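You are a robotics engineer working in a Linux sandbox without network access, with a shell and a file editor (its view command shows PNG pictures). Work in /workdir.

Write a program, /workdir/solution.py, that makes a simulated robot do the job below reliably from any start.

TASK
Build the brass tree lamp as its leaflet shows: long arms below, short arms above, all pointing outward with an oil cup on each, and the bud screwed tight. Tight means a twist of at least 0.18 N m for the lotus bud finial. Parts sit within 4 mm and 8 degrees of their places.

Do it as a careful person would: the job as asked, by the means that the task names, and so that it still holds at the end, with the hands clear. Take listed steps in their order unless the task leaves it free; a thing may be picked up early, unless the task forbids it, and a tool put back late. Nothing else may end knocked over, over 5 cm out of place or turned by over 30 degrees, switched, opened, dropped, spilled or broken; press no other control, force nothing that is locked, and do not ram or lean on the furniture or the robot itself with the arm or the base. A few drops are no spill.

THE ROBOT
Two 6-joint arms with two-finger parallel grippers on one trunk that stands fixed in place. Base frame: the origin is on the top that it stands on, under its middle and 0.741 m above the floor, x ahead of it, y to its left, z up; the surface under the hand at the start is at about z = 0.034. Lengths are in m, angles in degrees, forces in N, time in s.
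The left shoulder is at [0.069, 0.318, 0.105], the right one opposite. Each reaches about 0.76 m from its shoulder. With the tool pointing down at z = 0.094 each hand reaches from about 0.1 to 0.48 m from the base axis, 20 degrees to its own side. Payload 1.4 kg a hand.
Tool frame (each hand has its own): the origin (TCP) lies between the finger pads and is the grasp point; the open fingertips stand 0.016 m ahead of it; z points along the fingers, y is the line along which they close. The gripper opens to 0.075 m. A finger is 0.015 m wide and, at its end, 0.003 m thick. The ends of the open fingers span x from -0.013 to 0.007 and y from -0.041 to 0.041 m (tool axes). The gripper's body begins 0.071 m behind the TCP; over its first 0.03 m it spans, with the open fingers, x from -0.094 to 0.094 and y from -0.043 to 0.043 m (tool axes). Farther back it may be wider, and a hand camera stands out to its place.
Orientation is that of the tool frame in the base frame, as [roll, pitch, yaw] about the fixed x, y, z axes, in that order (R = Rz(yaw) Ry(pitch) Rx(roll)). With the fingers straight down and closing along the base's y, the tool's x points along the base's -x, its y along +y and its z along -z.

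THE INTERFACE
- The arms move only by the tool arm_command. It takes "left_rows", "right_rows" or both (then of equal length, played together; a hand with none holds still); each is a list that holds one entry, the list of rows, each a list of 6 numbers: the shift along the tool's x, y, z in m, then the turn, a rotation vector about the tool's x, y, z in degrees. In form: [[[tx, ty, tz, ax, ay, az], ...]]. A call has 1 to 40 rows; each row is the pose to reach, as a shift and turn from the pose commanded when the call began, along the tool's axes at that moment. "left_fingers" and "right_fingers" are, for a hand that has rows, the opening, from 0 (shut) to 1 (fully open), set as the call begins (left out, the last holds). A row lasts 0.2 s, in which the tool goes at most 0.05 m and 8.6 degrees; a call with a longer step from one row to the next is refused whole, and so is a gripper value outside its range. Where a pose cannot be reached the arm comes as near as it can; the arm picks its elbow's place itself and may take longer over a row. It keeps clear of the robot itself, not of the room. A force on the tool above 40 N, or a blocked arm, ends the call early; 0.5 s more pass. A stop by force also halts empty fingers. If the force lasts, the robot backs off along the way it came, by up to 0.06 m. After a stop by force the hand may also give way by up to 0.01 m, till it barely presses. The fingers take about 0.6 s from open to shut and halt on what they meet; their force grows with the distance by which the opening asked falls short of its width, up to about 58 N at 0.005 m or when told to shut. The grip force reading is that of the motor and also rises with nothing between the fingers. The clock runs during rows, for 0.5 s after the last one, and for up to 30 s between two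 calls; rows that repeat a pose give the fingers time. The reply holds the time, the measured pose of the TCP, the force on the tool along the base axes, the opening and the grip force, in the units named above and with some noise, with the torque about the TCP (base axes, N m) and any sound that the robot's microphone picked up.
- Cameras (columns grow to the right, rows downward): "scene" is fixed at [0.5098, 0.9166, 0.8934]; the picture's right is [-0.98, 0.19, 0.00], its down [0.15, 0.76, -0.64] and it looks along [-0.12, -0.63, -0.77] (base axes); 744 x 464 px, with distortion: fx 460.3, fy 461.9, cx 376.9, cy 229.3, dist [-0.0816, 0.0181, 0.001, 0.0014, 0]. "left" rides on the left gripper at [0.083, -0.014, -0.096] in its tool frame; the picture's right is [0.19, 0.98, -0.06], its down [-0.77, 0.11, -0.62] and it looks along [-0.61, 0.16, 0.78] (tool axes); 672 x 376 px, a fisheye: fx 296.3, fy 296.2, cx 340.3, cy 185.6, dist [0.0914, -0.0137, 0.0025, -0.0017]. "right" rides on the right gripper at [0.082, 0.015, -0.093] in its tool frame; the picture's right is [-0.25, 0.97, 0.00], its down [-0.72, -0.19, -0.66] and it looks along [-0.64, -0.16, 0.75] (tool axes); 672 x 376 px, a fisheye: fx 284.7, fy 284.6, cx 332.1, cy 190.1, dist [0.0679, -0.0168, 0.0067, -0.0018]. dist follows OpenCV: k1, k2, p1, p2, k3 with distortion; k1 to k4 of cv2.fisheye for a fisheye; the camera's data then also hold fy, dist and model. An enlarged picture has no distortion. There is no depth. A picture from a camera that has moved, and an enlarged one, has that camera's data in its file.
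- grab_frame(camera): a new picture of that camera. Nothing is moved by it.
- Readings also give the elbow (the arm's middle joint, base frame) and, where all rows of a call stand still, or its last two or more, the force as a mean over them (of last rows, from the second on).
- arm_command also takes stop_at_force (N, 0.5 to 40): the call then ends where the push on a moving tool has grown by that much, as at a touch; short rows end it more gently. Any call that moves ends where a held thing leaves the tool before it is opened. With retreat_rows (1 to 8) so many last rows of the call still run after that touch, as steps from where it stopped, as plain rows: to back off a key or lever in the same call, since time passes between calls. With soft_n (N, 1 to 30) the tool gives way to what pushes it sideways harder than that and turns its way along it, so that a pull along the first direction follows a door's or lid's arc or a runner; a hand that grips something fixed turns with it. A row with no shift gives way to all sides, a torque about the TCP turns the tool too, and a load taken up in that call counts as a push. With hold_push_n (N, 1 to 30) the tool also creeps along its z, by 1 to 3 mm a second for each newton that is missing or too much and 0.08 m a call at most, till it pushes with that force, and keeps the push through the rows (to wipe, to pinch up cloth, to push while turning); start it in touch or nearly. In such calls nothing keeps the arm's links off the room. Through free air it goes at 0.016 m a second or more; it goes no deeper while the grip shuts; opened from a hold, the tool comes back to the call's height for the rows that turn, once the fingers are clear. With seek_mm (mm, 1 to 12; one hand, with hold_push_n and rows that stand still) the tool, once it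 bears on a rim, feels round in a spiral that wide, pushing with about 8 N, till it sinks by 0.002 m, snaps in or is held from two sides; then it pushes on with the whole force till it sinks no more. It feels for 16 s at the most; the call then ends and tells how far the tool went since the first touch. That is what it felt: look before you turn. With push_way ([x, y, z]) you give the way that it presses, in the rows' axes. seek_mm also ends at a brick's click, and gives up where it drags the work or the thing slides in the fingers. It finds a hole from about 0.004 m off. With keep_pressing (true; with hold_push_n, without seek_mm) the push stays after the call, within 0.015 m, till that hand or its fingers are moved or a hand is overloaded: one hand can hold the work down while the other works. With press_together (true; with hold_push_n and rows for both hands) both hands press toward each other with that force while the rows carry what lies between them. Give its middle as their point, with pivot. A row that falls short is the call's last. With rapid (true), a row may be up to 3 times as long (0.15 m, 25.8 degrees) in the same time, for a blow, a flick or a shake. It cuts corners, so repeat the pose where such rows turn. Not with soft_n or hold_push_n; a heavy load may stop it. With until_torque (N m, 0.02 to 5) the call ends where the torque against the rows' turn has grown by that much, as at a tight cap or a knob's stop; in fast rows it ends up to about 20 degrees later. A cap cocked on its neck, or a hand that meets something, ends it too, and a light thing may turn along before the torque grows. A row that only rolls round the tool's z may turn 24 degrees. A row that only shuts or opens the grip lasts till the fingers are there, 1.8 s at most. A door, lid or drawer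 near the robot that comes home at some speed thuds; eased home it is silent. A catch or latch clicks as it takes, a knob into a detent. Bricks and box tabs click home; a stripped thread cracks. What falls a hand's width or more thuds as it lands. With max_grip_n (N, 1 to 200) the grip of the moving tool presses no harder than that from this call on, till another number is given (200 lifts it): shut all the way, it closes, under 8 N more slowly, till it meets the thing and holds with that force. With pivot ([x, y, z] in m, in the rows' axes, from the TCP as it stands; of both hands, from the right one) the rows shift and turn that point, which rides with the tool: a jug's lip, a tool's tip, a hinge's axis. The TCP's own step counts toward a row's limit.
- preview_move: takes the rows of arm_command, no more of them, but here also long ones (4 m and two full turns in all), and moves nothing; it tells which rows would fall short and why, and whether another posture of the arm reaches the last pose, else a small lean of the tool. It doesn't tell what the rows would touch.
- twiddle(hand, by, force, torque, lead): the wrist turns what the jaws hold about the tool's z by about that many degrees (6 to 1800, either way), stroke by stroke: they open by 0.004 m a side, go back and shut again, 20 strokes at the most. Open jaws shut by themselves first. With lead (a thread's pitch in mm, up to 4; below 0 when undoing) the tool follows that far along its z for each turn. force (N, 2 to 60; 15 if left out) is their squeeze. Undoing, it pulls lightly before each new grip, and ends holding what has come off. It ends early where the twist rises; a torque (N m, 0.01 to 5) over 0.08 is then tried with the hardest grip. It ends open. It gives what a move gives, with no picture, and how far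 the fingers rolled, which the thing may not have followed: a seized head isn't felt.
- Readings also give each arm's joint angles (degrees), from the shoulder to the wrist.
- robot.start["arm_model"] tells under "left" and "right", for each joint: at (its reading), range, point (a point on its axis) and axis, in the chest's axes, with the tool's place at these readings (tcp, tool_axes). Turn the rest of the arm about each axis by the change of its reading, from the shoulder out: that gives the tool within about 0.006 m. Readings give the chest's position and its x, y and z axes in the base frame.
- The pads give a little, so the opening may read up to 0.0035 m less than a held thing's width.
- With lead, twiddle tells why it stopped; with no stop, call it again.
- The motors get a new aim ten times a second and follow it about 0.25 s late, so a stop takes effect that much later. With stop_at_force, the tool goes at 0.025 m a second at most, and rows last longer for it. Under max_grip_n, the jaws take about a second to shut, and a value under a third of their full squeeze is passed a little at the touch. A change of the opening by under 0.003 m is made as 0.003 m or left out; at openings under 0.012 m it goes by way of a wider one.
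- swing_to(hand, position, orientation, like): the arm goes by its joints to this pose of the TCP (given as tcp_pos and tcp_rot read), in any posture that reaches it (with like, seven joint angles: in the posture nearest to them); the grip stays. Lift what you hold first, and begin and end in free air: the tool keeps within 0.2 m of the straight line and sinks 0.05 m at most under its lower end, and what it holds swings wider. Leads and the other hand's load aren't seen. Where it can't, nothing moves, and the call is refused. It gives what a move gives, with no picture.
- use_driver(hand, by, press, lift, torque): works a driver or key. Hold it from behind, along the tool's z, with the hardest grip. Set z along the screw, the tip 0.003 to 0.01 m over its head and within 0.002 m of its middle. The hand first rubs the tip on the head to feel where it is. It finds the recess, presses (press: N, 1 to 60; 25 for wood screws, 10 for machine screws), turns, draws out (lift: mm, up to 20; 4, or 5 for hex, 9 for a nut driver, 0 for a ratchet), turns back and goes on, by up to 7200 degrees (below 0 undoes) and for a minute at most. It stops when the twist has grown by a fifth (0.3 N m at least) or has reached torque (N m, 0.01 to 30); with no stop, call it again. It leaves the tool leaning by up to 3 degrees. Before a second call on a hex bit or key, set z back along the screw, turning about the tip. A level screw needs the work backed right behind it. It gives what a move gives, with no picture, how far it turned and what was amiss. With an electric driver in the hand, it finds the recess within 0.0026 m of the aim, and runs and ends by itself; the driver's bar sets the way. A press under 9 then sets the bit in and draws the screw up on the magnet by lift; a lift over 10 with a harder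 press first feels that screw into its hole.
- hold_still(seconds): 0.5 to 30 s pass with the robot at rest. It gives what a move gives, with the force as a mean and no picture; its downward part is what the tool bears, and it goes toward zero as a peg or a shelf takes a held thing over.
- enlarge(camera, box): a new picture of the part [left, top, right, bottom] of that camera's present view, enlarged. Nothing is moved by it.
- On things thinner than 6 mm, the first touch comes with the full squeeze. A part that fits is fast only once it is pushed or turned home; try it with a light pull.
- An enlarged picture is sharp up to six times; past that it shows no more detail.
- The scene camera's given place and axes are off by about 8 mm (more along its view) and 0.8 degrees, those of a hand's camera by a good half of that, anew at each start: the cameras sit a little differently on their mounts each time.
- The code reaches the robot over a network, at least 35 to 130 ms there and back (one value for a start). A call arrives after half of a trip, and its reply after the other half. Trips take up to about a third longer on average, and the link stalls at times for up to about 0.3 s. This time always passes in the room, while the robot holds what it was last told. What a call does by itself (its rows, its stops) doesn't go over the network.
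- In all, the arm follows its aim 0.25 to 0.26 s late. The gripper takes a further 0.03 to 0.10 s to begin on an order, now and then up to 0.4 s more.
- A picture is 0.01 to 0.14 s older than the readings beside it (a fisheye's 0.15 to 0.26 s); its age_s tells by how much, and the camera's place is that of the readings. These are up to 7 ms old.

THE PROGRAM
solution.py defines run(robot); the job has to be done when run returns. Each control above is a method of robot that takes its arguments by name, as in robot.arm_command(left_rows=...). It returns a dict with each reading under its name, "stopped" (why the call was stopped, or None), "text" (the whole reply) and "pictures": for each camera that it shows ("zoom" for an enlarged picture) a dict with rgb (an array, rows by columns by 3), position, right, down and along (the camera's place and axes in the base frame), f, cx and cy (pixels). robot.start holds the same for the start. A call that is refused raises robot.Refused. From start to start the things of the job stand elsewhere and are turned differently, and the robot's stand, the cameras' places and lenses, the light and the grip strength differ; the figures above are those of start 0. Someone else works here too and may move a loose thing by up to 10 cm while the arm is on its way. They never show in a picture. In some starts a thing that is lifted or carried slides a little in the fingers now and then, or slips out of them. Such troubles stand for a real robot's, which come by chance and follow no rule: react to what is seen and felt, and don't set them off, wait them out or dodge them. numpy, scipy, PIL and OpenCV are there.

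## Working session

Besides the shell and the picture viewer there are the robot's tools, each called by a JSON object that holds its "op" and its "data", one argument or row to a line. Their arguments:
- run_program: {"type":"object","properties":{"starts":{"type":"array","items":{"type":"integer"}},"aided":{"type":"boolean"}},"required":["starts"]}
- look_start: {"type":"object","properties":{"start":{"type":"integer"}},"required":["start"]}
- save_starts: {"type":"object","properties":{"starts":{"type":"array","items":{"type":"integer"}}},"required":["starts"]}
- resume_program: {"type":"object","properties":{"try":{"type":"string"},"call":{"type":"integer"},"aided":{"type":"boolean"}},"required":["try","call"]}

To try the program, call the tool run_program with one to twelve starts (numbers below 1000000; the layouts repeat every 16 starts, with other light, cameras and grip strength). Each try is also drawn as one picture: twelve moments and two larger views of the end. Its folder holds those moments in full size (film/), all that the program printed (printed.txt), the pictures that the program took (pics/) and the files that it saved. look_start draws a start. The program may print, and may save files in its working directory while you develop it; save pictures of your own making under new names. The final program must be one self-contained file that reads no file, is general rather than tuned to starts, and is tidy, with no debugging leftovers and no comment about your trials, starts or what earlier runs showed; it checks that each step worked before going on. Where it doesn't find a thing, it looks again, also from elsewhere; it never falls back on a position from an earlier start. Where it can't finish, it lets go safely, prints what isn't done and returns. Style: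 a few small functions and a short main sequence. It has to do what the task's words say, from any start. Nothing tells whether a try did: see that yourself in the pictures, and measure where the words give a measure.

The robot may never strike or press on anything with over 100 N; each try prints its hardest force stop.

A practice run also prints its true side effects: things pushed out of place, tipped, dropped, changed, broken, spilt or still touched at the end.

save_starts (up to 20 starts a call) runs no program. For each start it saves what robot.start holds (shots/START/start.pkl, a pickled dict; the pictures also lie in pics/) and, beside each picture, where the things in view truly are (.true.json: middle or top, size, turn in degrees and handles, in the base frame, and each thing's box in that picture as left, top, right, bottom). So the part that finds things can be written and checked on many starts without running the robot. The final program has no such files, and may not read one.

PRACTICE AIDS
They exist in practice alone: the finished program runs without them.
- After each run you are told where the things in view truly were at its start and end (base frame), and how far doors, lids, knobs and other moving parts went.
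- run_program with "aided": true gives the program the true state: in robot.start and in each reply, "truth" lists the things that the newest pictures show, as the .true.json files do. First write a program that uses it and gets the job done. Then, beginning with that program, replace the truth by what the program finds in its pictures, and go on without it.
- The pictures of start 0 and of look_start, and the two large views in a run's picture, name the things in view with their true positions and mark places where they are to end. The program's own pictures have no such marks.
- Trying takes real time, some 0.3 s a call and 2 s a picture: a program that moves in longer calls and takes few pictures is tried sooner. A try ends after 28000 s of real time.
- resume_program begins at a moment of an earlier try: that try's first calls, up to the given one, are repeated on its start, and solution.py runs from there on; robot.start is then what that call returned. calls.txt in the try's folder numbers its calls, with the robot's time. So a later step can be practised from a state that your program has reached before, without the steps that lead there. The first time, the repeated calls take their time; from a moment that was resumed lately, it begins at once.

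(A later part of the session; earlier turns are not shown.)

```bash
cd /workdir; cat src/00* src/10* src/20* src/30* 2>/dev/null
```

```text
"""Builds the brass tree lamp. Lengths are in metres and angles in degrees, unless noted."""
from collections import Counter, namedtuple
from contextlib import suppress
from copy import copy
from functools import cache, cached_property
from itertools import combinations, product
from operator import itemgetter

import cv2
import numpy as np
from numpy.linalg import inv, norm
from scipy import ndimage, sparse
from scipy.interpolate import CubicSpline
from scipy.linalg import block_diag
from scipy.sparse.csgraph import dijkstra
from scipy.spatial import ConvexHull, cKDTree
from scipy.spatial.distance import cdist
from scipy.spatial.transform import Rotation

X, Y, Z = np.eye(3)
MM = 0.001
RNG = np.random.default_rng(0)
first = itemgetter(0)


class Setback(Exception):
    """A step did not work out; it may be tried again from a fresh look."""


# ---------------------------------------------------------------- poses (4 x 4, any batch shape)

def screw(v):
    """The pose made of the shift v[:3] and the rotation vector v[3:]."""
    v = np.asarray(v, float)
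    T = shift(v[..., :3])
    R = Rotation.from_rotvec(v[..., 3:].reshape(-1, 3), degrees=True).as_matrix()
    T[..., :3, :3] = R.reshape(v.shape[:-1] + (3, 3))
    return T


def unscrew(T):
    v = Rotation.from_matrix(T[..., :3, :3].reshape(-1, 3, 3)).as_rotvec(degrees=True)
    return np.concatenate([T[..., :3, 3], v.reshape(T.shape[:-2] + (3,))], -1)


def shift(p):
    T = np.tile(np.eye(4), np.shape(p)[:-1] + (1, 1))
    T[..., :3, 3] = p
    return T


def turn(axis, angle):
    a = np.radians(angle)[..., None, None]
    K = np.zeros((4, 4))
    K[:3, :3] = np.cross(np.eye(3), axis)
    return np.eye(4) + np.sin(a) * K + (1 - np.cos(a)) * (K @ K)


def apply(T, points):
    return points @ np.swapaxes(T[..., :3, :3], -1, -2) + T[..., None, :3, 3]


def unit(v):
    return v / (norm(v, axis=-1, keepdims=True) + 1e-12)


def between(A, B, count):
    """Poses along the straight line from A (left out) to B."""
    return A @ screw(np.outer(np.arange(1, count + 1) / count, unscrew(inv(A) @ B)))


def grid(*axes):
    return np.stack(np.meshgrid(*axes, indexing="ij"), -1)


def thin(points, step):
    """One of the points for each cube of that size."""
    return points[np.unique(np.round(points / step) @ [1, 1e4, 1e8], return_index=True)[1]]
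# ---------------------------------------------------------------- the arms

LINKS = [((0, 0, 0.105), Z), ((0.02, 0, 0), Y), ((0, 0, 0.264), Y),
         ((0.245, 0, 0.06), Y), ((0.074, 0, 0), Z), ((0, 0, 0), X)]
FLANGE = shift([0.1663, 0, -0.044]) @ turn(Y, 90)
LIMITS = np.array([[-145, -88, -71, -88, -88, -118], [145, 118, 85, 88, 88, 118]])
MASSES = [(1, 1.47, (0, 0, 0.132)), (2, 0.98, (0.12, 0, 0.054)), (3, 0.47, (0.06, 0, 0.055)),
          (4, 0.4, (0.035, 0, 0)), (6, 0.7, (-0.04, 0, -0.1))]
WIDEST, FINGERTIP = 0.075, 0.016
FRICTION = np.array([0.2, 0.55, -0.7, 0.55, 0.55, 0.55])

# How an arm may differ from its readings: a rigid move, joint zeros, flex per N m, camera bracket.
ERROR_MEAN = np.r_[np.zeros(12), 0, 0.05, 0.055, 0.33, 0.57, 0, np.zeros(6)]
ERROR_SPREAD = np.r_[[15 * MM] * 3, 1.5, 1.5, 0.7, 0.7, 1, 1, 3, 3, 3, 1e-3, 0.02, 0.02, 0.05, 0.1, 1e-3,
                     4 * MM, 4 * MM, 8 * MM, [0.45] * 3]


def link_frames(stand, q):
    """The frames of the six links and of the tool."""
    frames = [stand]
    for i, (offset, axis) in enumerate(LINKS):
        frames.append(frames[-1] @ shift(offset) @ turn(axis, q[..., i]))
    return frames[1:] + [frames[-1] @ FLANGE]


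def joint_angles(stand, T):
    """Inverse kinematics. A pose beyond reach gives an elbow angle outside LIMITS."""
    T = inv(stand) @ T @ inv(FLANGE)
    heading = np.degrees(np.arctan2(T[..., 1, 3], T[..., 0, 3]))
    T = turn(Z, -heading) @ T
    pitch = np.arctan2(-T[..., 2, 0], T[..., 0, 0])
    out = T[..., 0, 3] - 0.02 - 0.074 * np.cos(pitch)
    up = T[..., 2, 3] - 0.105 + 0.074 * np.sin(pitch)
    upper, fore = 0.264, np.hypot(0.245, 0.06)
    bend = np.arccos(np.clip((out**2 + up**2 - upper**2 - fore**2) / (2 * upper * fore), -1, 1))
    shoulder = np.arctan2(out, up) - np.arctan2(fore * np.sin(bend), upper + fore * np.cos(bend))
    elbow = bend - np.arctan2(0.245, 0.06)
    W = turn(Y, -np.degrees(pitch)) @ T
    rest = [shoulder, elbow, pitch - shoulder - elbow,
            np.arctan2(W[..., 1, 0], W[..., 0, 0]), np.arctan2(W[..., 2, 1], W[..., 2, 2])]
    return np.stack([heading, *np.degrees(rest)], -1)


def gravity_torques(frames):
    torques = np.zeros(frames[0].shape[:-2] + (6,))
    for link, mass, centre in MASSES:
        for i, (_, axis) in enumerate(LINKS[:link + 1]):
            lever = (frames[link] @ [*centre, 1] - frames[i][..., 3])[..., :3]
            moment = np.cross(lever, -9.81 * mass * Z)
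            torques[..., i] += (moment * (frames[i][..., :3, :3] @ axis)).sum(-1)
    return torques


def balls(start, end, radius, spacing=1.2):
    """A row of balls (x, y, z, radius), given in mm."""
    count = int(np.ceil(norm(np.subtract(end, start)) / (spacing * radius))) + 1
    return np.c_[np.linspace(start, end, count), np.full(count, radius)] * MM


def moved(T, spheres):
    centres = apply(T, spheres[..., :3])
    return np.concatenate([centres, np.broadcast_to(spheres[..., 3:], centres.shape[:-1] + (1,))], -1)


def finger_balls():
    rows, z = [], 14.3
    while z > -72:
        radius = np.interp(z, [-66, -12, 14.3], [14, 3.6, 1.7])
        heel = np.interp(z, [-66, -43, 16], [-94, -55, -5])
        rows.append(balls((5.5 - radius, radius, z), (heel + radius, radius, z), radius, 1.6))
        z -= 1.7 * radius
    return np.vstack(rows)


FINGER = finger_balls()
PALM = np.vstack([balls((-78, y, -88), (-8, y, -88), 20) for y in (-28, 0, 28)]
                 + [balls((-44, 0, -120), (-44, 0, -175), 36)])
LIMBS = {1: balls((0, 0, 70), (0, 0, 264), 47), 2: balls((55, 0, 55), (245, 0, 60), 41),
         3: balls((74, 0, 62), (74, 0, 62), 42)}
POLE = np.vstack([balls((0, 0, 10), (0, 0, 60), 66), balls((0, 0, 50), (-200, 0, 600), 58)])


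class Hand:
    """One arm with its gripper and camera. Poses and joint angles are the true ones, as far as
    the errors of its readings are known."""

    def __init__(self, robot, name):
        self.robot, self.name, self.reply = robot, name, robot.start
        self.stand = shift([0.06, 0.3 if name == "left" else -0.3, 0])
        self.lens = robot.start["pictures"][name]
        self.bracket = inv(self.reading) @ camera_pose(self.lens)
        self.set_errors(ERROR_MEAN)
        self.forget_aim()
        self.opening = self.read("opening")
        self.mate = self.load = self.grip = None
        back = (self.bracket @ [0, 0, -0.014, 1])[:3] / MM
        self.palm = np.vstack([PALM, balls(back, back, 21), balls(back, (-15, 0, -135), 11)])
        self.base = moved(self.stand, np.vstack(
            [balls((0, 0, 30), (0, 0, 105), 66)]
            + [balls((x, -95, -6), (x, 95, -6), 18) for x in (-26, 0, 26)]))

    def set_errors(self, errors):
        self.errors = errors
        self.mount = self.bracket @ screw(errors[18:])

    def read(self, name):
        return np.array(self.reply[f"{self.name}_{name}"])

    @property
    def reading(self):
        T = shift(self.read("tcp_pos"))
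        T[:3, :3] = Rotation.from_euler("xyz", self.read("tcp_rot"), degrees=True).as_matrix()
        return T

    @property
    def pose(self):
        return self.true_pose(self.reading)

    @property
    def q(self):
        return self.joints(self.pose)

    def tool(self, q):
        return link_frames(self.stand, np.asarray(q, float))[-1]

    def joints(self, T):
        return joint_angles(self.stand, T)

    def bend(self, q):
        """How far the joints truly are from these readings. The rigid part fades at full stretch."""
        frames = link_frames(np.eye(4), q)
        axes = np.stack([T[..., :3, :3] @ axis for T, (_, axis) in zip(frames, LINKS)], -1)
        origins = np.stack([T[..., :3, 3] for T in frames[:6]], -1)
        moves = np.concatenate([np.radians(np.cross(origins, axes, axis=-2)), axes], -2)
        rigid = inv(moves + 1e-9 * np.eye(6)) @ self.errors[:6]
        rigid /= np.abs(rigid / 8.6).max(-1, keepdims=True).clip(1)
        return rigid + self.errors[6:12] + self.errors[12:18] * gravity_torques(frames)

    def unbent(self, q, rounds=5):
        read = q
        for _ in range(rounds):
            read = (q - self.bend(read)).clip(LIMITS[0] - 4)
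        return read

    def true_pose(self, reading):
        q = self.joints(reading)
        return self.tool(q + self.bend(q))

    def slack(self, q):
        """Degrees left to the nearest joint limit, or to the wrist standing over the shoulder."""
        a, b, c = np.moveaxis(np.radians(np.cumsum(q[..., 1:4], -1)), -1, 0)
        wrist = 0.02 + 0.264 * np.sin(a) + 0.245 * np.cos(b) + 0.06 * np.sin(b) + 0.074 * np.cos(c)
        left = np.minimum(np.minimum(q - LIMITS[0], LIMITS[1] - q).min(-1), (wrist - 0.05) * 200)
        read = self.unbent(q[left > 0], 1)
        left[left > 0] = np.minimum(left[left > 0], np.minimum(read - LIMITS[0], LIMITS[1] - read).min(-1))
        return left

    def gripper(self, opening):
        """The balls that cover fingers, palm and camera, in the tool frame."""
        finger = FINGER + [0, opening / 2, 0, 0]
        return np.vstack([finger, finger * [1, -1, 1, 1], self.palm])

    def carried(self):
        """The balls that cover what it holds, in the tool frame."""
        return self.load and moved(inv(self.grip), self.load.shape.balls)

    def body(self, q, opening, load=None):
        """The balls that cover the gripper, a load and the arm."""
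        frames = link_frames(self.stand, q)
        front = self.gripper(opening) if load is None else np.vstack([self.gripper(opening), load])
        return np.concatenate([moved(frames[-1], front)]
                              + [moved(frames[i], limb) for i, limb in LIMBS.items()], -2)

    def bulk(self, q=None):
        """What the other arm has to keep out of: only fingers and load may be approached closely."""
        body = self.body(self.q if q is None else q, self.opening, self.carried())
        body[..., 3] += 0.02 * (body[..., 3] > 0.015)
        return body.reshape(-1, 4)

    def play(self, poses, **options):
        """Run through the poses, one a row."""
        aims = self.tool(self.unbent(self.joints(np.array(poses))) + self.trim)
        self.goal = poses[-1]
        for i in range(0, len(aims), 20):
            self.command(aims[i:i + 20], **options)

    def command(self, aims, **options):
        rows = unscrew(inv(self.aim) @ aims)
        self.reply = self.robot.arm_command(**{f"{self.name}_rows": [rows.tolist()]}, **options)
        self.mate.reply, self.aim = self.reply, aims[-1]
        if stopped := self.reply["stopped"] or "out of reach" in self.reply["text"]:
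            self.forget_aim()
        if thing := self.load:
            thing.pose = self.pose @ inv(self.grip)
            if self.read("opening") < 0.4 * self.opening or "left the tool" in self.reply["text"]:
                self.load, thing.lost = None, True
                raise Setback(f"the {thing.kind} slipped from the fingers")
        if stopped and "torque grew" not in self.reply["text"]:
            raise Setback(f"the {self.name} arm was stopped: {self.reply['stopped'] or 'out of reach'}")

    def forget_aim(self):
        self.goal, self.aim, self.trim, self.aim_known = self.pose, self.reading, np.zeros(6), False

    def anchor(self):
        """Rows count from the last aim, which a stop leaves unknown: set it anew, in free air."""
        if not self.aim_known:
            self.forget_aim()
            self.reply = self.robot.swing_to(
                hand=self.name, position=self.read("tcp_pos").tolist(),
                orientation=self.read("tcp_rot").tolist(), like=self.read("joint angles").tolist())
            self.aim_known = True

    def sweep(self, goal):
        """Turn all joints evenly to the goal, in rows as long as they may be, and ease in."""
        q = np.linspace(self.joints(self.goal), goal, 200)
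        steps = unscrew(inv(self.tool(q[:-1])) @ self.tool(q[1:]))
        effort = np.maximum(norm(steps[:, :3], axis=1) / 0.046, norm(steps[:, 3:], axis=1) / 8)
        total = np.r_[0, np.cumsum(np.maximum(effort, np.abs(q[1] - q[0]).max() / 14))]
        marks = np.linspace(0, total[-1], int(total[-1]) + 2)[1:]
        marks = np.r_[marks[:-1], total[-1] - marks[0] * np.array([0.3, 0, 0])]
        self.play(self.tool(np.stack([np.interp(marks, total, a) for a in q.T], -1)))

    def follow(self, route):
        self.anchor()
        for goal in route:
            self.sweep(goal)

    def glide(self, *goals, tremble=True):
        """Go straight from goal to goal, and shake off the joints' friction with a fading tremble."""
        poses = [self.goal]
        for goal in goals:
            move = unscrew(inv(poses[-1]) @ goal)
            poses += [*between(poses[-1], goal, int(max(norm(move[:3]) / 0.01, norm(move[3:]) / 5)) + 1)]
        swings = np.linspace(1, 0, 8) * (-1)**np.arange(8) if tremble else [0]
        self.play([*poses[1:], *self.tool(self.joints(poses[-1]) + np.outer(swings, FRICTION))])

    def settle(self, goal):
        """Glide to a goal in free air, and make up for the sag under the load."""
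        for gain in (0.9, 0.6, 0.4, 0.3):
            self.glide(goal)
            if not 0.8 * MM < norm((self.pose - goal)[:3, 3]) < 0.01:
                break
            self.trim = self.trim + gain * (self.joints(goal) - self.q)

    def relax(self):
        """Stop pushing."""
        self.trim = np.zeros(6)
        self.play([self.pose])

    def set_fingers(self, opening, **options):
        self.command(np.array([self.aim]), **{f"{self.name}_fingers": min(opening / WIDEST, 1)},
                     **options)
        self.opening = float(self.read("opening"))

    def enlarge(self, box):
        return self.robot.enlarge(camera=self.name, box=[int(v) for v in box])["pictures"]["zoom"]

    def look(self, points):
        """A picture enlarged round the points."""
        height, width = self.lens["rgb"].shape[:2]
        rays = unit(apply(inv(self.pose @ self.mount), points))
        angle = np.arccos(rays[:, 2:])
        pixels = (unit(rays[:, :2]) * angle * (1 + self.lens["dist"][0] * angle**2)
                  * self.lens["f"] + [self.lens["cx"], self.lens["cy"]])
        half = np.clip(np.ptp(pixels, axis=0).max() / 2 + 18, 45, 150)
        centre = np.clip((pixels.min(0) + pixels.max(0)) / 2, half, [width - half, height - half])
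        return View(self, self.enlarge([*centre - half, *centre + half]))

    def look_round(self):
        """All that the camera sees beyond the fingers, pieced together from enlarged pictures."""
        wide = dict(rgb=np.zeros((600, 1400, 3), np.uint8), f=480, cx=700, cy=460)
        for left in (50, 382, 216):
            tile = self.enlarge([left, 0, left + 240, 240])
            k = wide["f"] / tile["f"]
            M = np.array([[k, 0, wide["cx"] - k * tile["cx"]], [0, k, wide["cy"] - k * tile["cy"]]])
            cv2.warpAffine(tile["rgb"], M, (1400, 600), wide["rgb"], borderMode=cv2.BORDER_TRANSPARENT)
        return View(self, {**tile, **wide})
# ---------------------------------------------------------------- pictures

OTHER, TABLE, WARM, BRASS = range(4)


def camera_pose(picture):
    T = shift(picture["position"])
    axes = np.c_[picture["right"], picture["down"], picture["along"]]
    T[:3, :3] = Rotation.from_matrix(axes).as_matrix()
    return T


class View:
    """A picture without distortion, with the true pose of its camera."""

    def __init__(self, hand, picture):
        self.hand, self.rgb = hand, picture["rgb"]
        self.f, self.centre = picture["f"], np.array([picture["cx"], picture["cy"]])
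        self.pose = camera_pose(picture)
        if hand:
            self.reading, self.opening = self.pose @ inv(hand.bracket), hand.opening
            self.pose = hand.true_pose(self.reading) @ hand.mount
            self.other_arm = hand.mate.body(hand.mate.q, hand.mate.opening)

    @property
    def eye(self):
        return self.pose[:3, 3]

    @property
    def tool(self):
        return self.pose @ inv(self.hand.mount)

    def project(self, points):
        p = (points - self.eye) @ self.pose[:3, :3]
        return p[..., :2] / np.maximum(p[..., 2:], MM) * self.f + self.centre

    def plan_view(self, image, origin, step, size):
        """The image laid on a level grid: [i, j] shows the point origin + step * (i, j, 0)."""
        K = np.array([[self.f, 0, self.centre[0]], [0, self.f, self.centre[1]], [0, 0, 1]])
        H = K @ inv(self.pose)[:3] @ np.c_[[0, step, 0, 0], [step, 0, 0, 0], [*origin, 1]]
        flags = cv2.WARP_INVERSE_MAP | cv2.INTER_LINEAR
        flat = cv2.warpPerspective(image, H, (int(size[1]), int(size[0])), flags=flags)
        flat[np.add.outer(H[2, 1] * np.arange(size[0]), H[2, 0] * np.arange(size[1])) < -H[2, 2]] = 0
        return flat

    @cached_property
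    def fingers(self):
        """The pixels that the camera's own gripper covers."""
        mask = np.zeros(self.rgb.shape[:2], np.uint8)
        spheres = moved(self.tool, self.hand.gripper(self.opening)[:2 * len(FINGER)])
        rim = unit(grid(*[[-1, 0, 1]] * 3).reshape(-1, 3))
        for finger in np.split(spheres, 2):
            for a in np.arange(0, len(finger), 8):
                some = finger[a:a + 20]
                pixels = self.project(some[:, None, :3] + (some[:, None, 3:] + MM) * rim)
                cv2.fillConvexPoly(mask, cv2.convexHull(pixels.reshape(-1, 2).astype(np.int32)), 1)
        return mask > 0

    def tint(self):
        """Redness + i * yellowness of each pixel, as logarithms of colour ratios."""
        log = np.log(cv2.GaussianBlur(self.rgb.astype(np.float32), (0, 0), 1) + 6)
        return log @ np.array([1, 1j - 1, -1j], np.complex64)

    @cached_property
    def colours(self):
        """Each pixel's class: OTHER, TABLE, WARM (wood, or brass in shade or glare) or BRASS."""
        tint = self.tint() - self.hand.grey
        turned = tint / self.hand.table_hue
        warm = (turned.imag > 0.13) & (tint.real > -0.02)
        table = (np.abs(turned.imag) < 0.1) & (turned.real > 0.07)
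        return np.select([warm & (tint.imag > 0.52), warm, table], [BRASS, WARM, TABLE]).astype(np.uint8)

    def mask_wood(self, corners):
        """Count as table whatever is no yellower than the wooden block that it is seen against."""
        mask = np.zeros(self.colours.shape, np.uint8)
        cv2.fillConvexPoly(mask, cv2.convexHull(self.project(corners).clip(-9999, 9999).astype(np.int32)), 1)
        mask = (cv2.dilate(mask, np.ones((5, 5))) > 0) & (self.colours >= WARM)
        if mask.sum() > 3000:
            yellow = self.tint().imag[mask]
            self.colours[mask] = np.where(yellow > np.median(yellow) + 0.07, BRASS, TABLE)
            vars(self).pop("distance_maps", None)

    def pixel(self, image, pixels):
        """The image's values at the pixels; beyond its border, those of the border."""
        x, y = np.moveaxis(np.clip(pixels + 0.5, 0, np.array(self.rgb.shape[1::-1]) - 1).astype(int), -1, 0)
        return image[y, x]

    @cached_property
    def filled(self):
        return cv2.erode(np.uint8(self.rgb.any(2)), np.ones((9, 9)), borderValue=0) > 0

    def shows(self, points):
        """Whether each point is in the picture, with no part of the robot in front of it."""
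        spheres = moved(self.tool, self.hand.gripper(self.opening)[:2 * len(FINGER) + len(PALM)])
        hidden = behind(np.vstack([spheres, self.other_arm]), points, self.eye)
        return self.pixel(self.filled, self.project(points)) & ~hidden

    @cached_property
    def edges(self):
        """The picture's edge points, to a fraction of a pixel, and twice their normals' angles."""
        image = 60 * np.log(cv2.GaussianBlur(self.rgb.astype(np.float32), (0, 0), 1.1) + 20)
        image -= 0.65 * image.mean(2, keepdims=True)
        square = ((cv2.Scharr(image, -1, 1, 0) + 1j * cv2.Scharr(image, -1, 0, 1))**2).sum(2)
        strength = np.sqrt(np.abs(square))
        y, x = np.nonzero(strength > 3.2 * np.median(strength[::5, ::5]) + 5)
        top, way = strength[y, x], np.sqrt(square[y, x]) / strength[y, x]
        before, after = (ndimage.map_coordinates(strength, [y + k * way.imag, x + k * way.real], order=1)
                         for k in (-1, 1))
        peak = (top > before) & (top >= after)
        spots = (x + 1j * y + way * (before - after) / (before + after - 2 * top - 1e-6) / 2)[peak]
        return np.c_[spots.real, spots.imag], np.angle(square[y, x][peak])

    @cached_property
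    def edge_tree(self):
        spots, angles = self.edges
        return cKDTree(np.c_[spots, 6 * np.cos(angles), 6 * np.sin(angles)])

    def nearest_edges(self, pixels, normals):
        """How far along each normal a like edge lies, and whether there is one."""
        spots, angles = self.edges
        own = 2 * np.arctan2(normals[:, 1], normals[:, 0])
        i = self.edge_tree.query(np.c_[pixels, 6 * np.cos(own), 6 * np.sin(own)])[1]
        miss = ((spots[i] - pixels) * normals).sum(1)
        return miss, (norm(spots[i] - pixels, axis=1) < np.abs(miss) + 2) & (np.cos(angles[i] - own) > 0.7)

    @cached_property
    def distance_maps(self):
        spots, angles = self.edges
        x, y = np.clip(spots + 0.5, 0, np.array(self.rgb.shape[1::-1]) - 1).astype(int).T
        maps = np.ones((8, *self.rgb.shape[:2]), np.uint8)
        for k, image in enumerate(maps):
            alike = np.cos(angles - k * np.pi / 4) > 0.75
            image[y[alike], x[alike]] = 0
            image[:] = np.minimum(2 * cv2.distanceTransform(image, cv2.DIST_L2, 3), 255)
        inside, outside = (cv2.distanceTransform(m.astype(np.uint8), cv2.DIST_L2, 3)
                           for m in (self.colours >= WARM, self.colours < WARM))
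        return maps, np.clip(outside - inside, -100, 100).astype(np.int8)

    def distances(self, pixels, normals):
        """Pixels to the nearest edge with about that normal, and to the brass (below 0 on it)."""
        maps, brass = self.distance_maps
        k = np.round(np.arctan2(normals[:, 1], normals[:, 0]) * 8 / np.pi).astype(int) % 8
        x, y = np.moveaxis(np.clip(pixels + 0.5, 0, np.array(self.rgb.shape[1::-1]) - 1).astype(int), -1, 0)
        return maps[k, y, x] / 2, brass[y, x]


def learn_colours(hand, views):
    """How this camera shows grey, from its fingers, and the table, the commonest reddish hue."""
    inner = cv2.erode((views[0].fingers & views[0].filled).astype(np.uint8), np.ones((35, 35))) > 0
    greys, tints = zip(*[(tint[inner], tint[::9, ::9]) for tint in map(View.tint, views)])
    hand.grey = np.median(np.real(greys)) + 1j * np.median(np.imag(greys))
    tints = np.array(tints) - hand.grey
    counts, hues = np.histogram(np.angle(tints[(np.abs(tints) > 0.12) & (tints.imag < 0.25)]), 40, (-0.9, 0.75))
    hand.table_hue = np.exp(1j * hues[ndimage.gaussian_filter1d(counts, 1.5).argmax()] + 0.02j)
```

```bash
cd /workdir; cat src/40* src/50* src/55* 
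```

```text
# ---------------------------------------------------------------- calibration on the table's grain

def grain(view, height):
    """The table's grain in plan view, 1 mm a pixel: image, its corner and clean patch centres."""
    reach = int(1.5 * view.eye[2] / MM)
    corner = (view.eye[:2] / MM - reach).astype(int) // 30 * 30
    light = cv2.GaussianBlur(np.log(view.rgb.mean(2, dtype=np.float32) + 8), (0, 0), 0.7)
    mask = cv2.erode(cv2.medianBlur(np.uint8((view.colours == TABLE) & ~view.fingers), 5), np.ones((7, 7)))
    flat = view.plan_view(np.dstack([light * mask, mask]), [*corner * MM, height], MM, [2 * reach] * 2)
    fine, coarse = (cv2.GaussianBlur(flat, (0, 0), s) + 1e-6 for s in (0.8, 4))
    image = np.clip(fine[..., 0] / fine[..., 1] - coarse[..., 0] / coarse[..., 1], -0.06, 0.06)
    clean = np.argwhere(cv2.blur(flat[..., 1], (41, 41))[::30, ::30] > 0.8) * 30
    clean = clean[norm(clean - reach, axis=1) < reach - 75] + corner
    return image * (flat[..., 1] > 0.99), corner, set(map(tuple, clean))


def patch_offset(a, b, spot, search):
    """How far the patch of grain a at the spot lies shifted in grain b, in mm, or None."""
    def cut(image, corner, half):
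        i, j = spot - corner
        return image[i - half:i + half + 1, j - half:j + half + 1]

    match = cv2.matchTemplate(cut(*b[:2], 20 + search), cut(*a[:2], 20), cv2.TM_CCORR_NORMED)
    i, j = np.unravel_index(match.argmax(), match.shape)
    if match[i, j] < 0.45 or not 0 < min(i, j) <= max(i, j) < 2 * search:
        return None
    before, after = match[[i - 1, i], [j, j - 1]], match[[i + 1, i], [j, j + 1]]
    return np.array([i, j]) - search + (before - after) / (before + after - 2 * match[i, j]) / 2


def tie_points(views, height, search, count):
    """Pairs of views, and the rays in which each of the two sees the same spot of the table."""
    grains = [grain(view, height) for view in views]
    pairs, rays = [], []
    for i, j in combinations(range(len(views)), 2):
        for spot in RNG.permutation(sorted(grains[i][2] & grains[j][2]))[:count]:
            offset = patch_offset(grains[i], grains[j], spot, search)
            if offset is not None:
                pairs.append((i, j))
                rays.append([([*p * MM, height] - views[k].eye) @ views[k].pose[:3, :3]
                             for k, p in ((i, spot), (j, spot + offset))])
    if len(pairs) < 10 * len(views):
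        raise Setback("the hand cameras show too little of the table")
    return np.array(pairs), np.array(rays)


def tie_equations(poses, height, pairs, rays, size, slack):
    """Weighted misses of the tie points, and their slopes by camera poses and table height."""
    R, eye = poses[pairs, :3, :3], poses[pairs, :3, 3]
    ray = (R @ rays[..., None])[..., 0]
    slant = ray / ray[..., 2:]
    lever = slant * (height - eye[..., 2:])
    miss = -np.diff(eye + lever, axis=1)[:, 0, :2]
    usual = max(2 * np.median(norm(miss, axis=1)), 0.2 * MM, slack)
    weight = 0.5 / usual / np.sqrt(1 + (norm(miss, axis=1, keepdims=True) / usual)**4)
    flatten = (np.eye(3) - slant[..., None] * Z)[..., :2, :]
    swing = np.radians(np.cross(lever[..., None, :], np.eye(3)))
    slopes = np.concatenate([flatten @ R, flatten @ swing @ R], -1)
    slopes = np.concatenate([slopes[:, 0], -slopes[:, 1], (slant[:, 0] - slant[:, 1])[:, :2, None]], -1)
    columns = np.c_[(6 * pairs[..., None] + np.arange(6)).reshape(-1, 12), np.full(len(pairs), size - 1)]
    J = sparse.csr_matrix(((slopes * weight[..., None]).ravel(), columns.repeat(2, 0).ravel(),
                           13 * np.arange(miss.size + 1)), shape=(miss.size, size))
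    return J, (miss * weight).ravel()


def arm_equations(hand, views, column, size):
    """The same for the hand's cameras against its readings, and for its errors, which leave the
    fingertips some millimetres off in the middle of its reach."""
    mine = [i for i, view in enumerate(views) if view.hand is hand]
    readings = np.array([views[i].reading for i in mine])
    poses = np.array([views[i].pose for i in mine])
    weight = np.tile([1 / (0.5 * MM)] * 3 + [1 / 0.1] * 3, len(mine))
    usual = hand.stand @ shift(grid([0.2, 0.4], [-0.15, 0.15], [0.1]).reshape(-1, 3)) @ turn(Y, 180)

    def miss(errors):
        hand.set_errors(errors)
        off = unscrew(inv(hand.true_pose(readings) @ hand.mount) @ poses).ravel()
        tips = (hand.true_pose(usual) - usual)[:, :3, 3].ravel()
        return np.r_[off * weight, tips / (4 * MM), (errors - ERROR_MEAN) / ERROR_SPREAD]

    errors, steps = hand.errors, ERROR_SPREAD / 100
    nudged = np.array([miss(errors + step) for step in np.diag(steps)])
    r = miss(errors)
    J = np.zeros((len(r), size))
    J[:, column:column + len(errors)] = (nudged - r).T / steps
    J[np.arange(len(weight)), (6 * np.array(mine)[:, None] + np.arange(6)).ravel()] = weight
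    return sparse.csr_matrix(J), r


def calibrate(hands, views):
    """Find the errors of both arms and the poses of the views. Gives the table's height."""
    height, count = 0.0, len(ERROR_MEAN)
    columns = 6 * len(views) + count * np.arange(len(hands))
    size = columns[-1] + count + 1
    for search, patches in ((50, 8), (12, 10), (4, 25)):
        pairs, rays = tie_points(views, height, search, patches)
        for slack in 0.5 * search * MM * 0.6**np.arange(12):
            parts = [tie_equations(np.array([v.pose for v in views]), height, pairs, rays, size, slack)]
            parts += [arm_equations(hand, views, column, size) for hand, column in zip(hands, columns)]
            step = -np.linalg.solve(sum(J.T @ J for J, _ in parts).toarray(),
                                    sum(J.T @ r for J, r in parts))
            height += step[-1]
            for i, view in enumerate(views):
                view.pose = view.pose @ screw(step[6 * i:6 * i + 6])
            for hand, column in zip(hands, columns):
                hand.set_errors(hand.errors + step[column:column + count])
    return height
# ---------------------------------------------------------------- shapes, as rings of points in mm

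def loft(outline, profile):
    """The outline, scaled and raised as each (scale, height) of the profile says."""
    return np.array([np.c_[np.multiply(outline, k), np.full(len(outline), z)] for k, z in profile])


def polygon(count, angle=0):
    return turn(Z, angle + np.arange(count) * 360 / count)[:, :2, 0]


ROUND, SQUARE = polygon(28), polygon(4, 45) / np.sqrt(2)


def slab(length, width, height, rounding):
    corners = [c * [length - 2 * rounding, width - 2 * rounding] + rounding * polygon(16, 90 * i)[:5]
               for i, c in enumerate(SQUARE)]
    return loft(np.vstack(corners), [(1, 0), (1, height)])


def bends(*way):
    return CubicSpline(np.linspace(0, 1, len(way)), [(x, 0, z) for x, z in way])


LONG_ARM = bends((0.5, 6), (5.9, 14.9), (13.9, 18.2), (30.3, 18), (46, 11.1), (59.3, 7.5), (75.6, 8.8),
                 (83.6, 14.1), (88, 23))
SHORT_ARM = bends((0.5, 6), (5.1, 13), (11, 18), (19.2, 18.4), (25.8, 13.8), (33.9, 8), (44.5, 8.2),
                  (50.5, 12.3), (54, 23))


def refine(rows, step):
    """More rows between the given ones, so that no point moves more than a step between two."""
    return np.concatenate([np.linspace(a, b, int(norm(b - a, axis=-1).max() / step) + 2)
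                           for a, b in zip(rows, rows[1:])])


def faces(rings):
    """Outward normals of a loft's sides, and the normals of its rings."""
    after = np.roll(rings, -1, 1)
    sides = unit(np.cross(after[1:] - rings[:-1], rings[1:] - after[:-1]))
    lids = unit(np.cross(rings, after).sum(1))
    return sides, lids * np.sign(lids[0] @ (rings[1] - rings[0]).mean(0))


class Shape:
    """A body made of lofts. `drawn` lofts only add edges; `filling` ones only add volume."""

    def __init__(self, lofts, drawn=(), filling=()):
        self.size, self.solids, edges, skin = 1, [], [], []
        for rings in (MM * rings for rings in [*lofts, *drawn]):
            sides, lids = faces(rings)
            capped = np.concatenate([0 * sides[:1] - lids[0], sides, 0 * sides[:1] + lids[-1]])
            edges += [np.stack([rings, np.roll(rings, -1, 1), capped[:-1], capped[1:]], 2),
                      np.stack([rings[:-1], rings[1:], np.roll(sides, 1, 1), sides], 2)]
        self.edges = np.concatenate([e.reshape(-1, 4, 3) for e in edges])
        for rings in (MM * rings for rings in [*lofts, *filling]):
            (sides, lids), centres = faces(rings), rings.mean(1, keepdims=True)
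            normals = np.concatenate([sides, -lids[:-1, None], lids[1:, None]], 1)
            anchors = np.concatenate([rings[:-1], centres[:-1], centres[1:]], 1)
            self.solids.append((normals, (normals * anchors).sum(-1)))
            closed = refine(np.concatenate([0 * rings[:1] + centres[0], rings,
                                            0 * rings[:1] + centres[-1]]), 1.5 * MM).swapaxes(0, 1)
            skin.append(refine(np.concatenate([closed, closed[:1]]), 1.5 * MM).reshape(-1, 3))
        self.skin = thin(np.vstack(skin), 1.5 * MM)
        self.cloud = thin(self.skin, 2 * MM if np.ptp(self.skin) < 0.15 else 3 * MM)
        middle = (self.skin.min(0) + self.skin.max(0)) / 2
        self.bounds = np.r_[middle, norm(self.skin - middle, axis=1).max()]
        self.balls = np.insert(thin(self.skin, 9 * MM), 3, 2 * MM, axis=1)

    def sized(self, factor):
        shape = copy(self)
        for name in ("size", "skin", "cloud", "bounds", "balls"):
            setattr(shape, name, getattr(self, name) * factor)
        shape.edges = self.edges * np.array([factor, factor, 1, 1])[:, None]
        shape.solids = [(normals, offsets * factor) for normals, offsets in self.solids]
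        return shape

    def hides(self, points, eye):
        """Whether the body lies between each point and the eye."""
        hidden = np.zeros(len(points), bool)
        for normals, offsets in self.solids:
            depth, rate = offsets[..., None] - 0.2 * MM - normals @ points.T, normals @ (eye - points).T
            way = depth / (rate + 1e-15)
            enter, leave = np.where(rate < 0, way, 0).max(1), np.where(rate < 0, 1, way).min(1)
            hidden |= (enter < leave).any(0)
        return hidden

    def outline(self, eye, step):
        """Points a step apart on the edges that show to an eye, the ways square to those edges
        and to the line of sight, and which of the points lie on the silhouette."""
        a, b, left, right = self.edges.swapaxes(0, 1)
        seen = [(normal * (eye - a)).sum(1) > 0 for normal in (left, right)]
        rim = seen[0] != seen[1]
        lengths = norm(b - a, axis=1) * (rim | seen[0] & ((left * right).sum(1) < 0.8))
        marks = np.arange(step / 2, lengths.sum() - step / 4, step)
        i = np.searchsorted(np.cumsum(lengths), marks)
        points = b[i] + (a - b)[i] * ((np.cumsum(lengths)[i] - marks) / lengths[i])[:, None]
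        return points, unit((b - a)[i]), rim[i]


def cross_shape(length, hub, bore, socket):
    height, half, tip = 22, 8.2, length / 2
    lobe = np.vstack([[(hub / 2, -half)], [tip - 2, 2 - half] + 2 * polygon(16, -90)[:5]])
    lobe = np.vstack([lobe, lobe[::-1] * [1, -1], [(hub / 2, hub / 2)]])
    quarters = turn(Z, [0, 90, 180, 270])[:, :2, :2]
    holes = [bore * SQUARE] + [8.5 * SQUARE + socket * R[:, 0] for R in quarters]
    outlines = [np.vstack([lobe @ R.T for R in quarters])] + [hole[::-1] for hole in holes]
    return Shape([], [loft(outline, [(1, 0), (1, height)]) for outline in outlines],
                 [slab(length, 2 * half, height, 2), slab(2 * half, length, height, 2),
                  loft(SQUARE, [(hub, 0), (hub, height)])])


def arm_shape(curve):
    tube = [curve(t) + 4.2 * polygon(16) @ [Y, np.cross(unit(curve(t, 1)), Y)] for t in np.linspace(0, 1, 25)]
    pin = loft(ROUND, [(4, 20), (10.5, 25), (10.5, 28), (3.5, 28), (3.5, 34.4), (1, 40)])
    return Shape([loft(SQUARE, [(5, -21), (8, -19.5), (8, 0), (10, 0), (10, 9)]), np.array(tube),
                  pin + curve(1) * X])


def make_shapes():
    return {
        "foot": Shape([
            loft(polygon(64), [(75.5, -0.5), (75.5, 6.7), (66.1, 11.6), (48.4, 20.8), (20, 30.7)]),
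            loft(ROUND, [(20, 31), (13, 39), (21, 48), (19, 51.3), (12, 57), (16, 63), (16, 66)]),
            loft(SQUARE, [(12, 66), (12, 142.9), (8, 145.0)]),
            loft(polygon(4) / np.sqrt(2), [(8, 144), (8, 167.7), (5.7, 168.9)]),
            loft(ROUND, [(2.9, 168), (2.9, 182.3), (2, 184)])]),
        "large cross": cross_shape(54.5, 21.8, 12.8, 19),
        "small cross": cross_shape(50, 17.0, 8.8, 16.8),
        "long arm": arm_shape(LONG_ARM),
        "short arm": arm_shape(SHORT_ARM),
        "cup": Shape([loft(ROUND, [(11.5, 0), (11.5, 2), (8, 6), (8, 12), (15, 16), (19.5, 22),
                                   (20.0, 28.9), (21.3, 31)])],
                     [loft(ROUND[::-1], [(18, 24), (18.5, 31)])]),
        "spacer": Shape([loft(ROUND, [(12.7, 0), (11.4, 6), (11.4, 21), (17, 28.5), (17, 30.5),
                                      (11.4, 38), (11.4, 53), (12.7, 59)])],
                        [loft(ROUND[::-1], [(8.5, 0), (8.5, 59)])]),
        "bud": Shape([loft(ROUND, [(10.0, 0), (10.0, 15.0), (7.8, 16.5), (7.4, 24.0), (10.4, 28.5),
                                   (15.0, 36.3), (15.4, 45.5), (11.6, 55.5), (5.2, 65.2), (1.0, 74.3)])],
                     [loft(ROUND[::-1], [(3, 0), (3, 10)])]),
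        "large block": Shape([slab(180, 124, 24.0, 0.5)]),
        "small block": Shape([slab(180, 90, 24.0, 0.5)]),
    }
# ---------------------------------------------------------------- fitting shapes to pictures

class Thing:
    """A thing in the room. Once fitted, a part has a seat: its carrier, and its pose on that."""

    def __init__(self, kind, shape, pose, seat=None):
        self.kind, self.shape, self.pose, self.seat = kind, shape, pose, seat
        self.quality, self.lost, self.handy = 0.0, False, False

    @property
    def skin(self):
        return apply(self.pose, self.shape.skin)

    @property
    def cloud(self):
        return apply(self.pose, self.shape.cloud)

    @property
    def centre(self):
        return apply(self.pose, self.shape.bounds[None, :3])[0]

    def hides(self, points, eye):
        local = apply(inv(self.pose), np.vstack([eye, points]))
        near = behind(self.shape.bounds[None], local[1:], local[0])
        if near.any():
            near[near] = self.shape.hides(local[1:][near], local[0])
        return near

    def outline(self, view, others):
        """What the view should show of the thing's edges: points, directions, silhouette flags."""
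        eye = apply(inv(self.pose), view.eye[None])[0]
        step = max(0.6 * MM, 3 * norm(eye) / view.f, self.shape.bounds[3] / 60)
        points, ways, rim = self.shape.outline(eye, step)
        placed = apply(self.pose, points)
        keep = view.shows(placed)
        for thing in dict.fromkeys([self, *others]):
            keep[keep] = ~thing.hides(placed[keep], view.eye)
        return points[keep], ways[keep], rim[keep]


def behind(spheres, points, eye):
    """Whether any of the spheres meets the line from each point to the eye."""
    rays, centres = points - eye, spheres[:, :3] - eye
    length = norm(rays, axis=1)
    along = centres @ rays.T / length
    stop = np.clip(along, 0, length)
    return ((centres**2).sum(1)[:, None] - 2 * stop * along + stop**2 < spheres[:, 3:]**2).any(0)


def on_screen(view, pose, points, ways):
    """Pixels of edge points, and the unit normals of the edges there."""
    pixels = view.project(apply(pose, points))
    along = view.project(apply(pose, points + 0.1 * MM * ways)) - pixels
    return pixels, unit(along[:, ::-1] * [1, -1])


def search(thing, views, spread, others, sizes):
    """Try poses and sizes round the thing's own, ever closer round the best, against the edges
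    and the brass."""
    start, shape, best = thing.pose, thing.shape, np.zeros((1, len(spread) + 1))
    reach = max(norm(apply(screw(spread), shape.balls[:, :3]) - shape.balls[:, :3], axis=2).max(),
                sizes * np.abs(shape.balls).max())
    for share in (1, 0.5, 0.25, 0.12, 0.06):
        tries = np.vstack([best, RNG.choice(best, 700) + share * RNG.normal(size=(700, len(spread) + 1))])
        poses, score, count = start @ screw(tries[:, 1:] @ spread), 0, 1
        poses[:, :3, :3] *= (1 + sizes * tries[:, :1, None]) * shape.size / thing.shape.size
        for view in views:
            outline = thing.outline(view, others)
            points, ways, rim = (a[::len(a) // 90 + 1] for a in outline)
            normals = on_screen(view, thing.pose, points, ways)[1]
            slack = max(2, (0.6 * share * reach + 0.3 * MM) * view.f / norm(view.eye - start[:3, 3]))
            edge, brass = view.distances(view.project(apply(poses, points)), normals)
            score += ((1 - edge / slack).clip(0)**2 + rim * (1 - np.abs(brass) / slack).clip(0)
                      - (brass / slack).clip(0, 1)).sum(1)
            count += len(points)
        best = tries[np.argsort(0.004 * (tries**2).sum(1) - score / count)[:12]]
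        thing.pose, thing.shape = start @ screw(best[0, 1:] @ spread), shape.sized(1 + sizes * best[0, 0])


def edge_equations(thing, view, pose, outline, slack):
    """Weighted misses of an outline from the edges, their slopes by the thing's pose, by its
    size and by the camera's pose, and how well each point is met."""
    points, ways, _ = outline
    relative = inv(pose) @ thing.pose
    pixels, normals = on_screen(view, view.pose @ relative, points, ways)
    miss, found = view.nearest_edges(pixels, normals)
    p = apply(relative, points)
    push = np.c_[normals, -(normals * p[:, :2]).sum(1) / p[:, 2]] * view.f / p[:, 2:]
    own = push @ relative[:3, :3]
    slopes = np.c_[own, np.radians(np.cross(points, own)), (points * own).sum(1),
                   -push, -np.radians(np.cross(p, push))]
    blur = np.hypot(0.6, 0.12 * MM * view.f / p[:, 2])
    weight = found / (1 + (miss / (slack * blur))**2) / (2.5 * blur)
    return slopes * weight[:, None], miss * weight, found & (np.abs(miss) < 2 * blur)


def fit(spreads, views, others=(), sizes=0):
    """Move things till their outlines lie on the edges in the views. `spreads` gives each thing
    the moves, as rows of screws, by which it may well be off. The cameras after the first may be
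    off a little, too, and the things' size by the share `sizes`."""
    things, poses = list(spreads), [view.pose for view in views]
    starts, others = [thing.pose for thing in things], [*others, *things]
    for thing in things:
        search(thing, views, spreads[thing], others, sizes)
    camera = np.diag([0.7 * MM] * 3 + [0.12] * 3)
    basis = block_diag(*spreads.values(), [[sizes]], 0 * camera, *[camera] * len(views[1:]))
    state = np.zeros(len(basis))
    state[:-1 - 6 * len(views)] = np.concatenate(
        [np.linalg.lstsq(spreads[t].T, unscrew(inv(T) @ t.pose))[0] for t, T in zip(things, starts)])
    for round_, slack in enumerate((4, 3, 2.5, 2, 1.5, 1.5, 1.2, 1.2)):
        if round_ % 4 == 0:
            outlines = [[thing.outline(view, others) for view in views] for thing in things]
        A, b, size = np.eye(len(state)), -state, 6 * len(things)
        for i, thing in enumerate(things):
            met = []
            for j, view in enumerate(views):
                points, ways, rim = outlines[i][j]
                grown = points * (1 + state @ basis[:, size]), ways, rim
                slopes, miss, good = edge_equations(thing, view, poses[j], grown, slack)
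                J = slopes @ basis[:, np.r_[6 * i:6 * i + 6, size, size + 1 + 6 * j + np.arange(6)]].T
                A, b, met = A + J.T @ J, b + J.T @ miss, [*met, *good]
            thing.quality = np.sum(met) / (len(met) + 10)
        state = state + np.linalg.solve(A, b)
        moves = screw(np.delete(state @ basis, size).reshape(-1, 6))
        for thing, start, move in zip(things, starts, moves):
            thing.pose = start @ move
        poses = [view.pose @ move for view, move in zip(views, moves[len(things):])]
    for thing in things:
        thing.shape = thing.shape.sized(1 + state @ basis[:, size])
```

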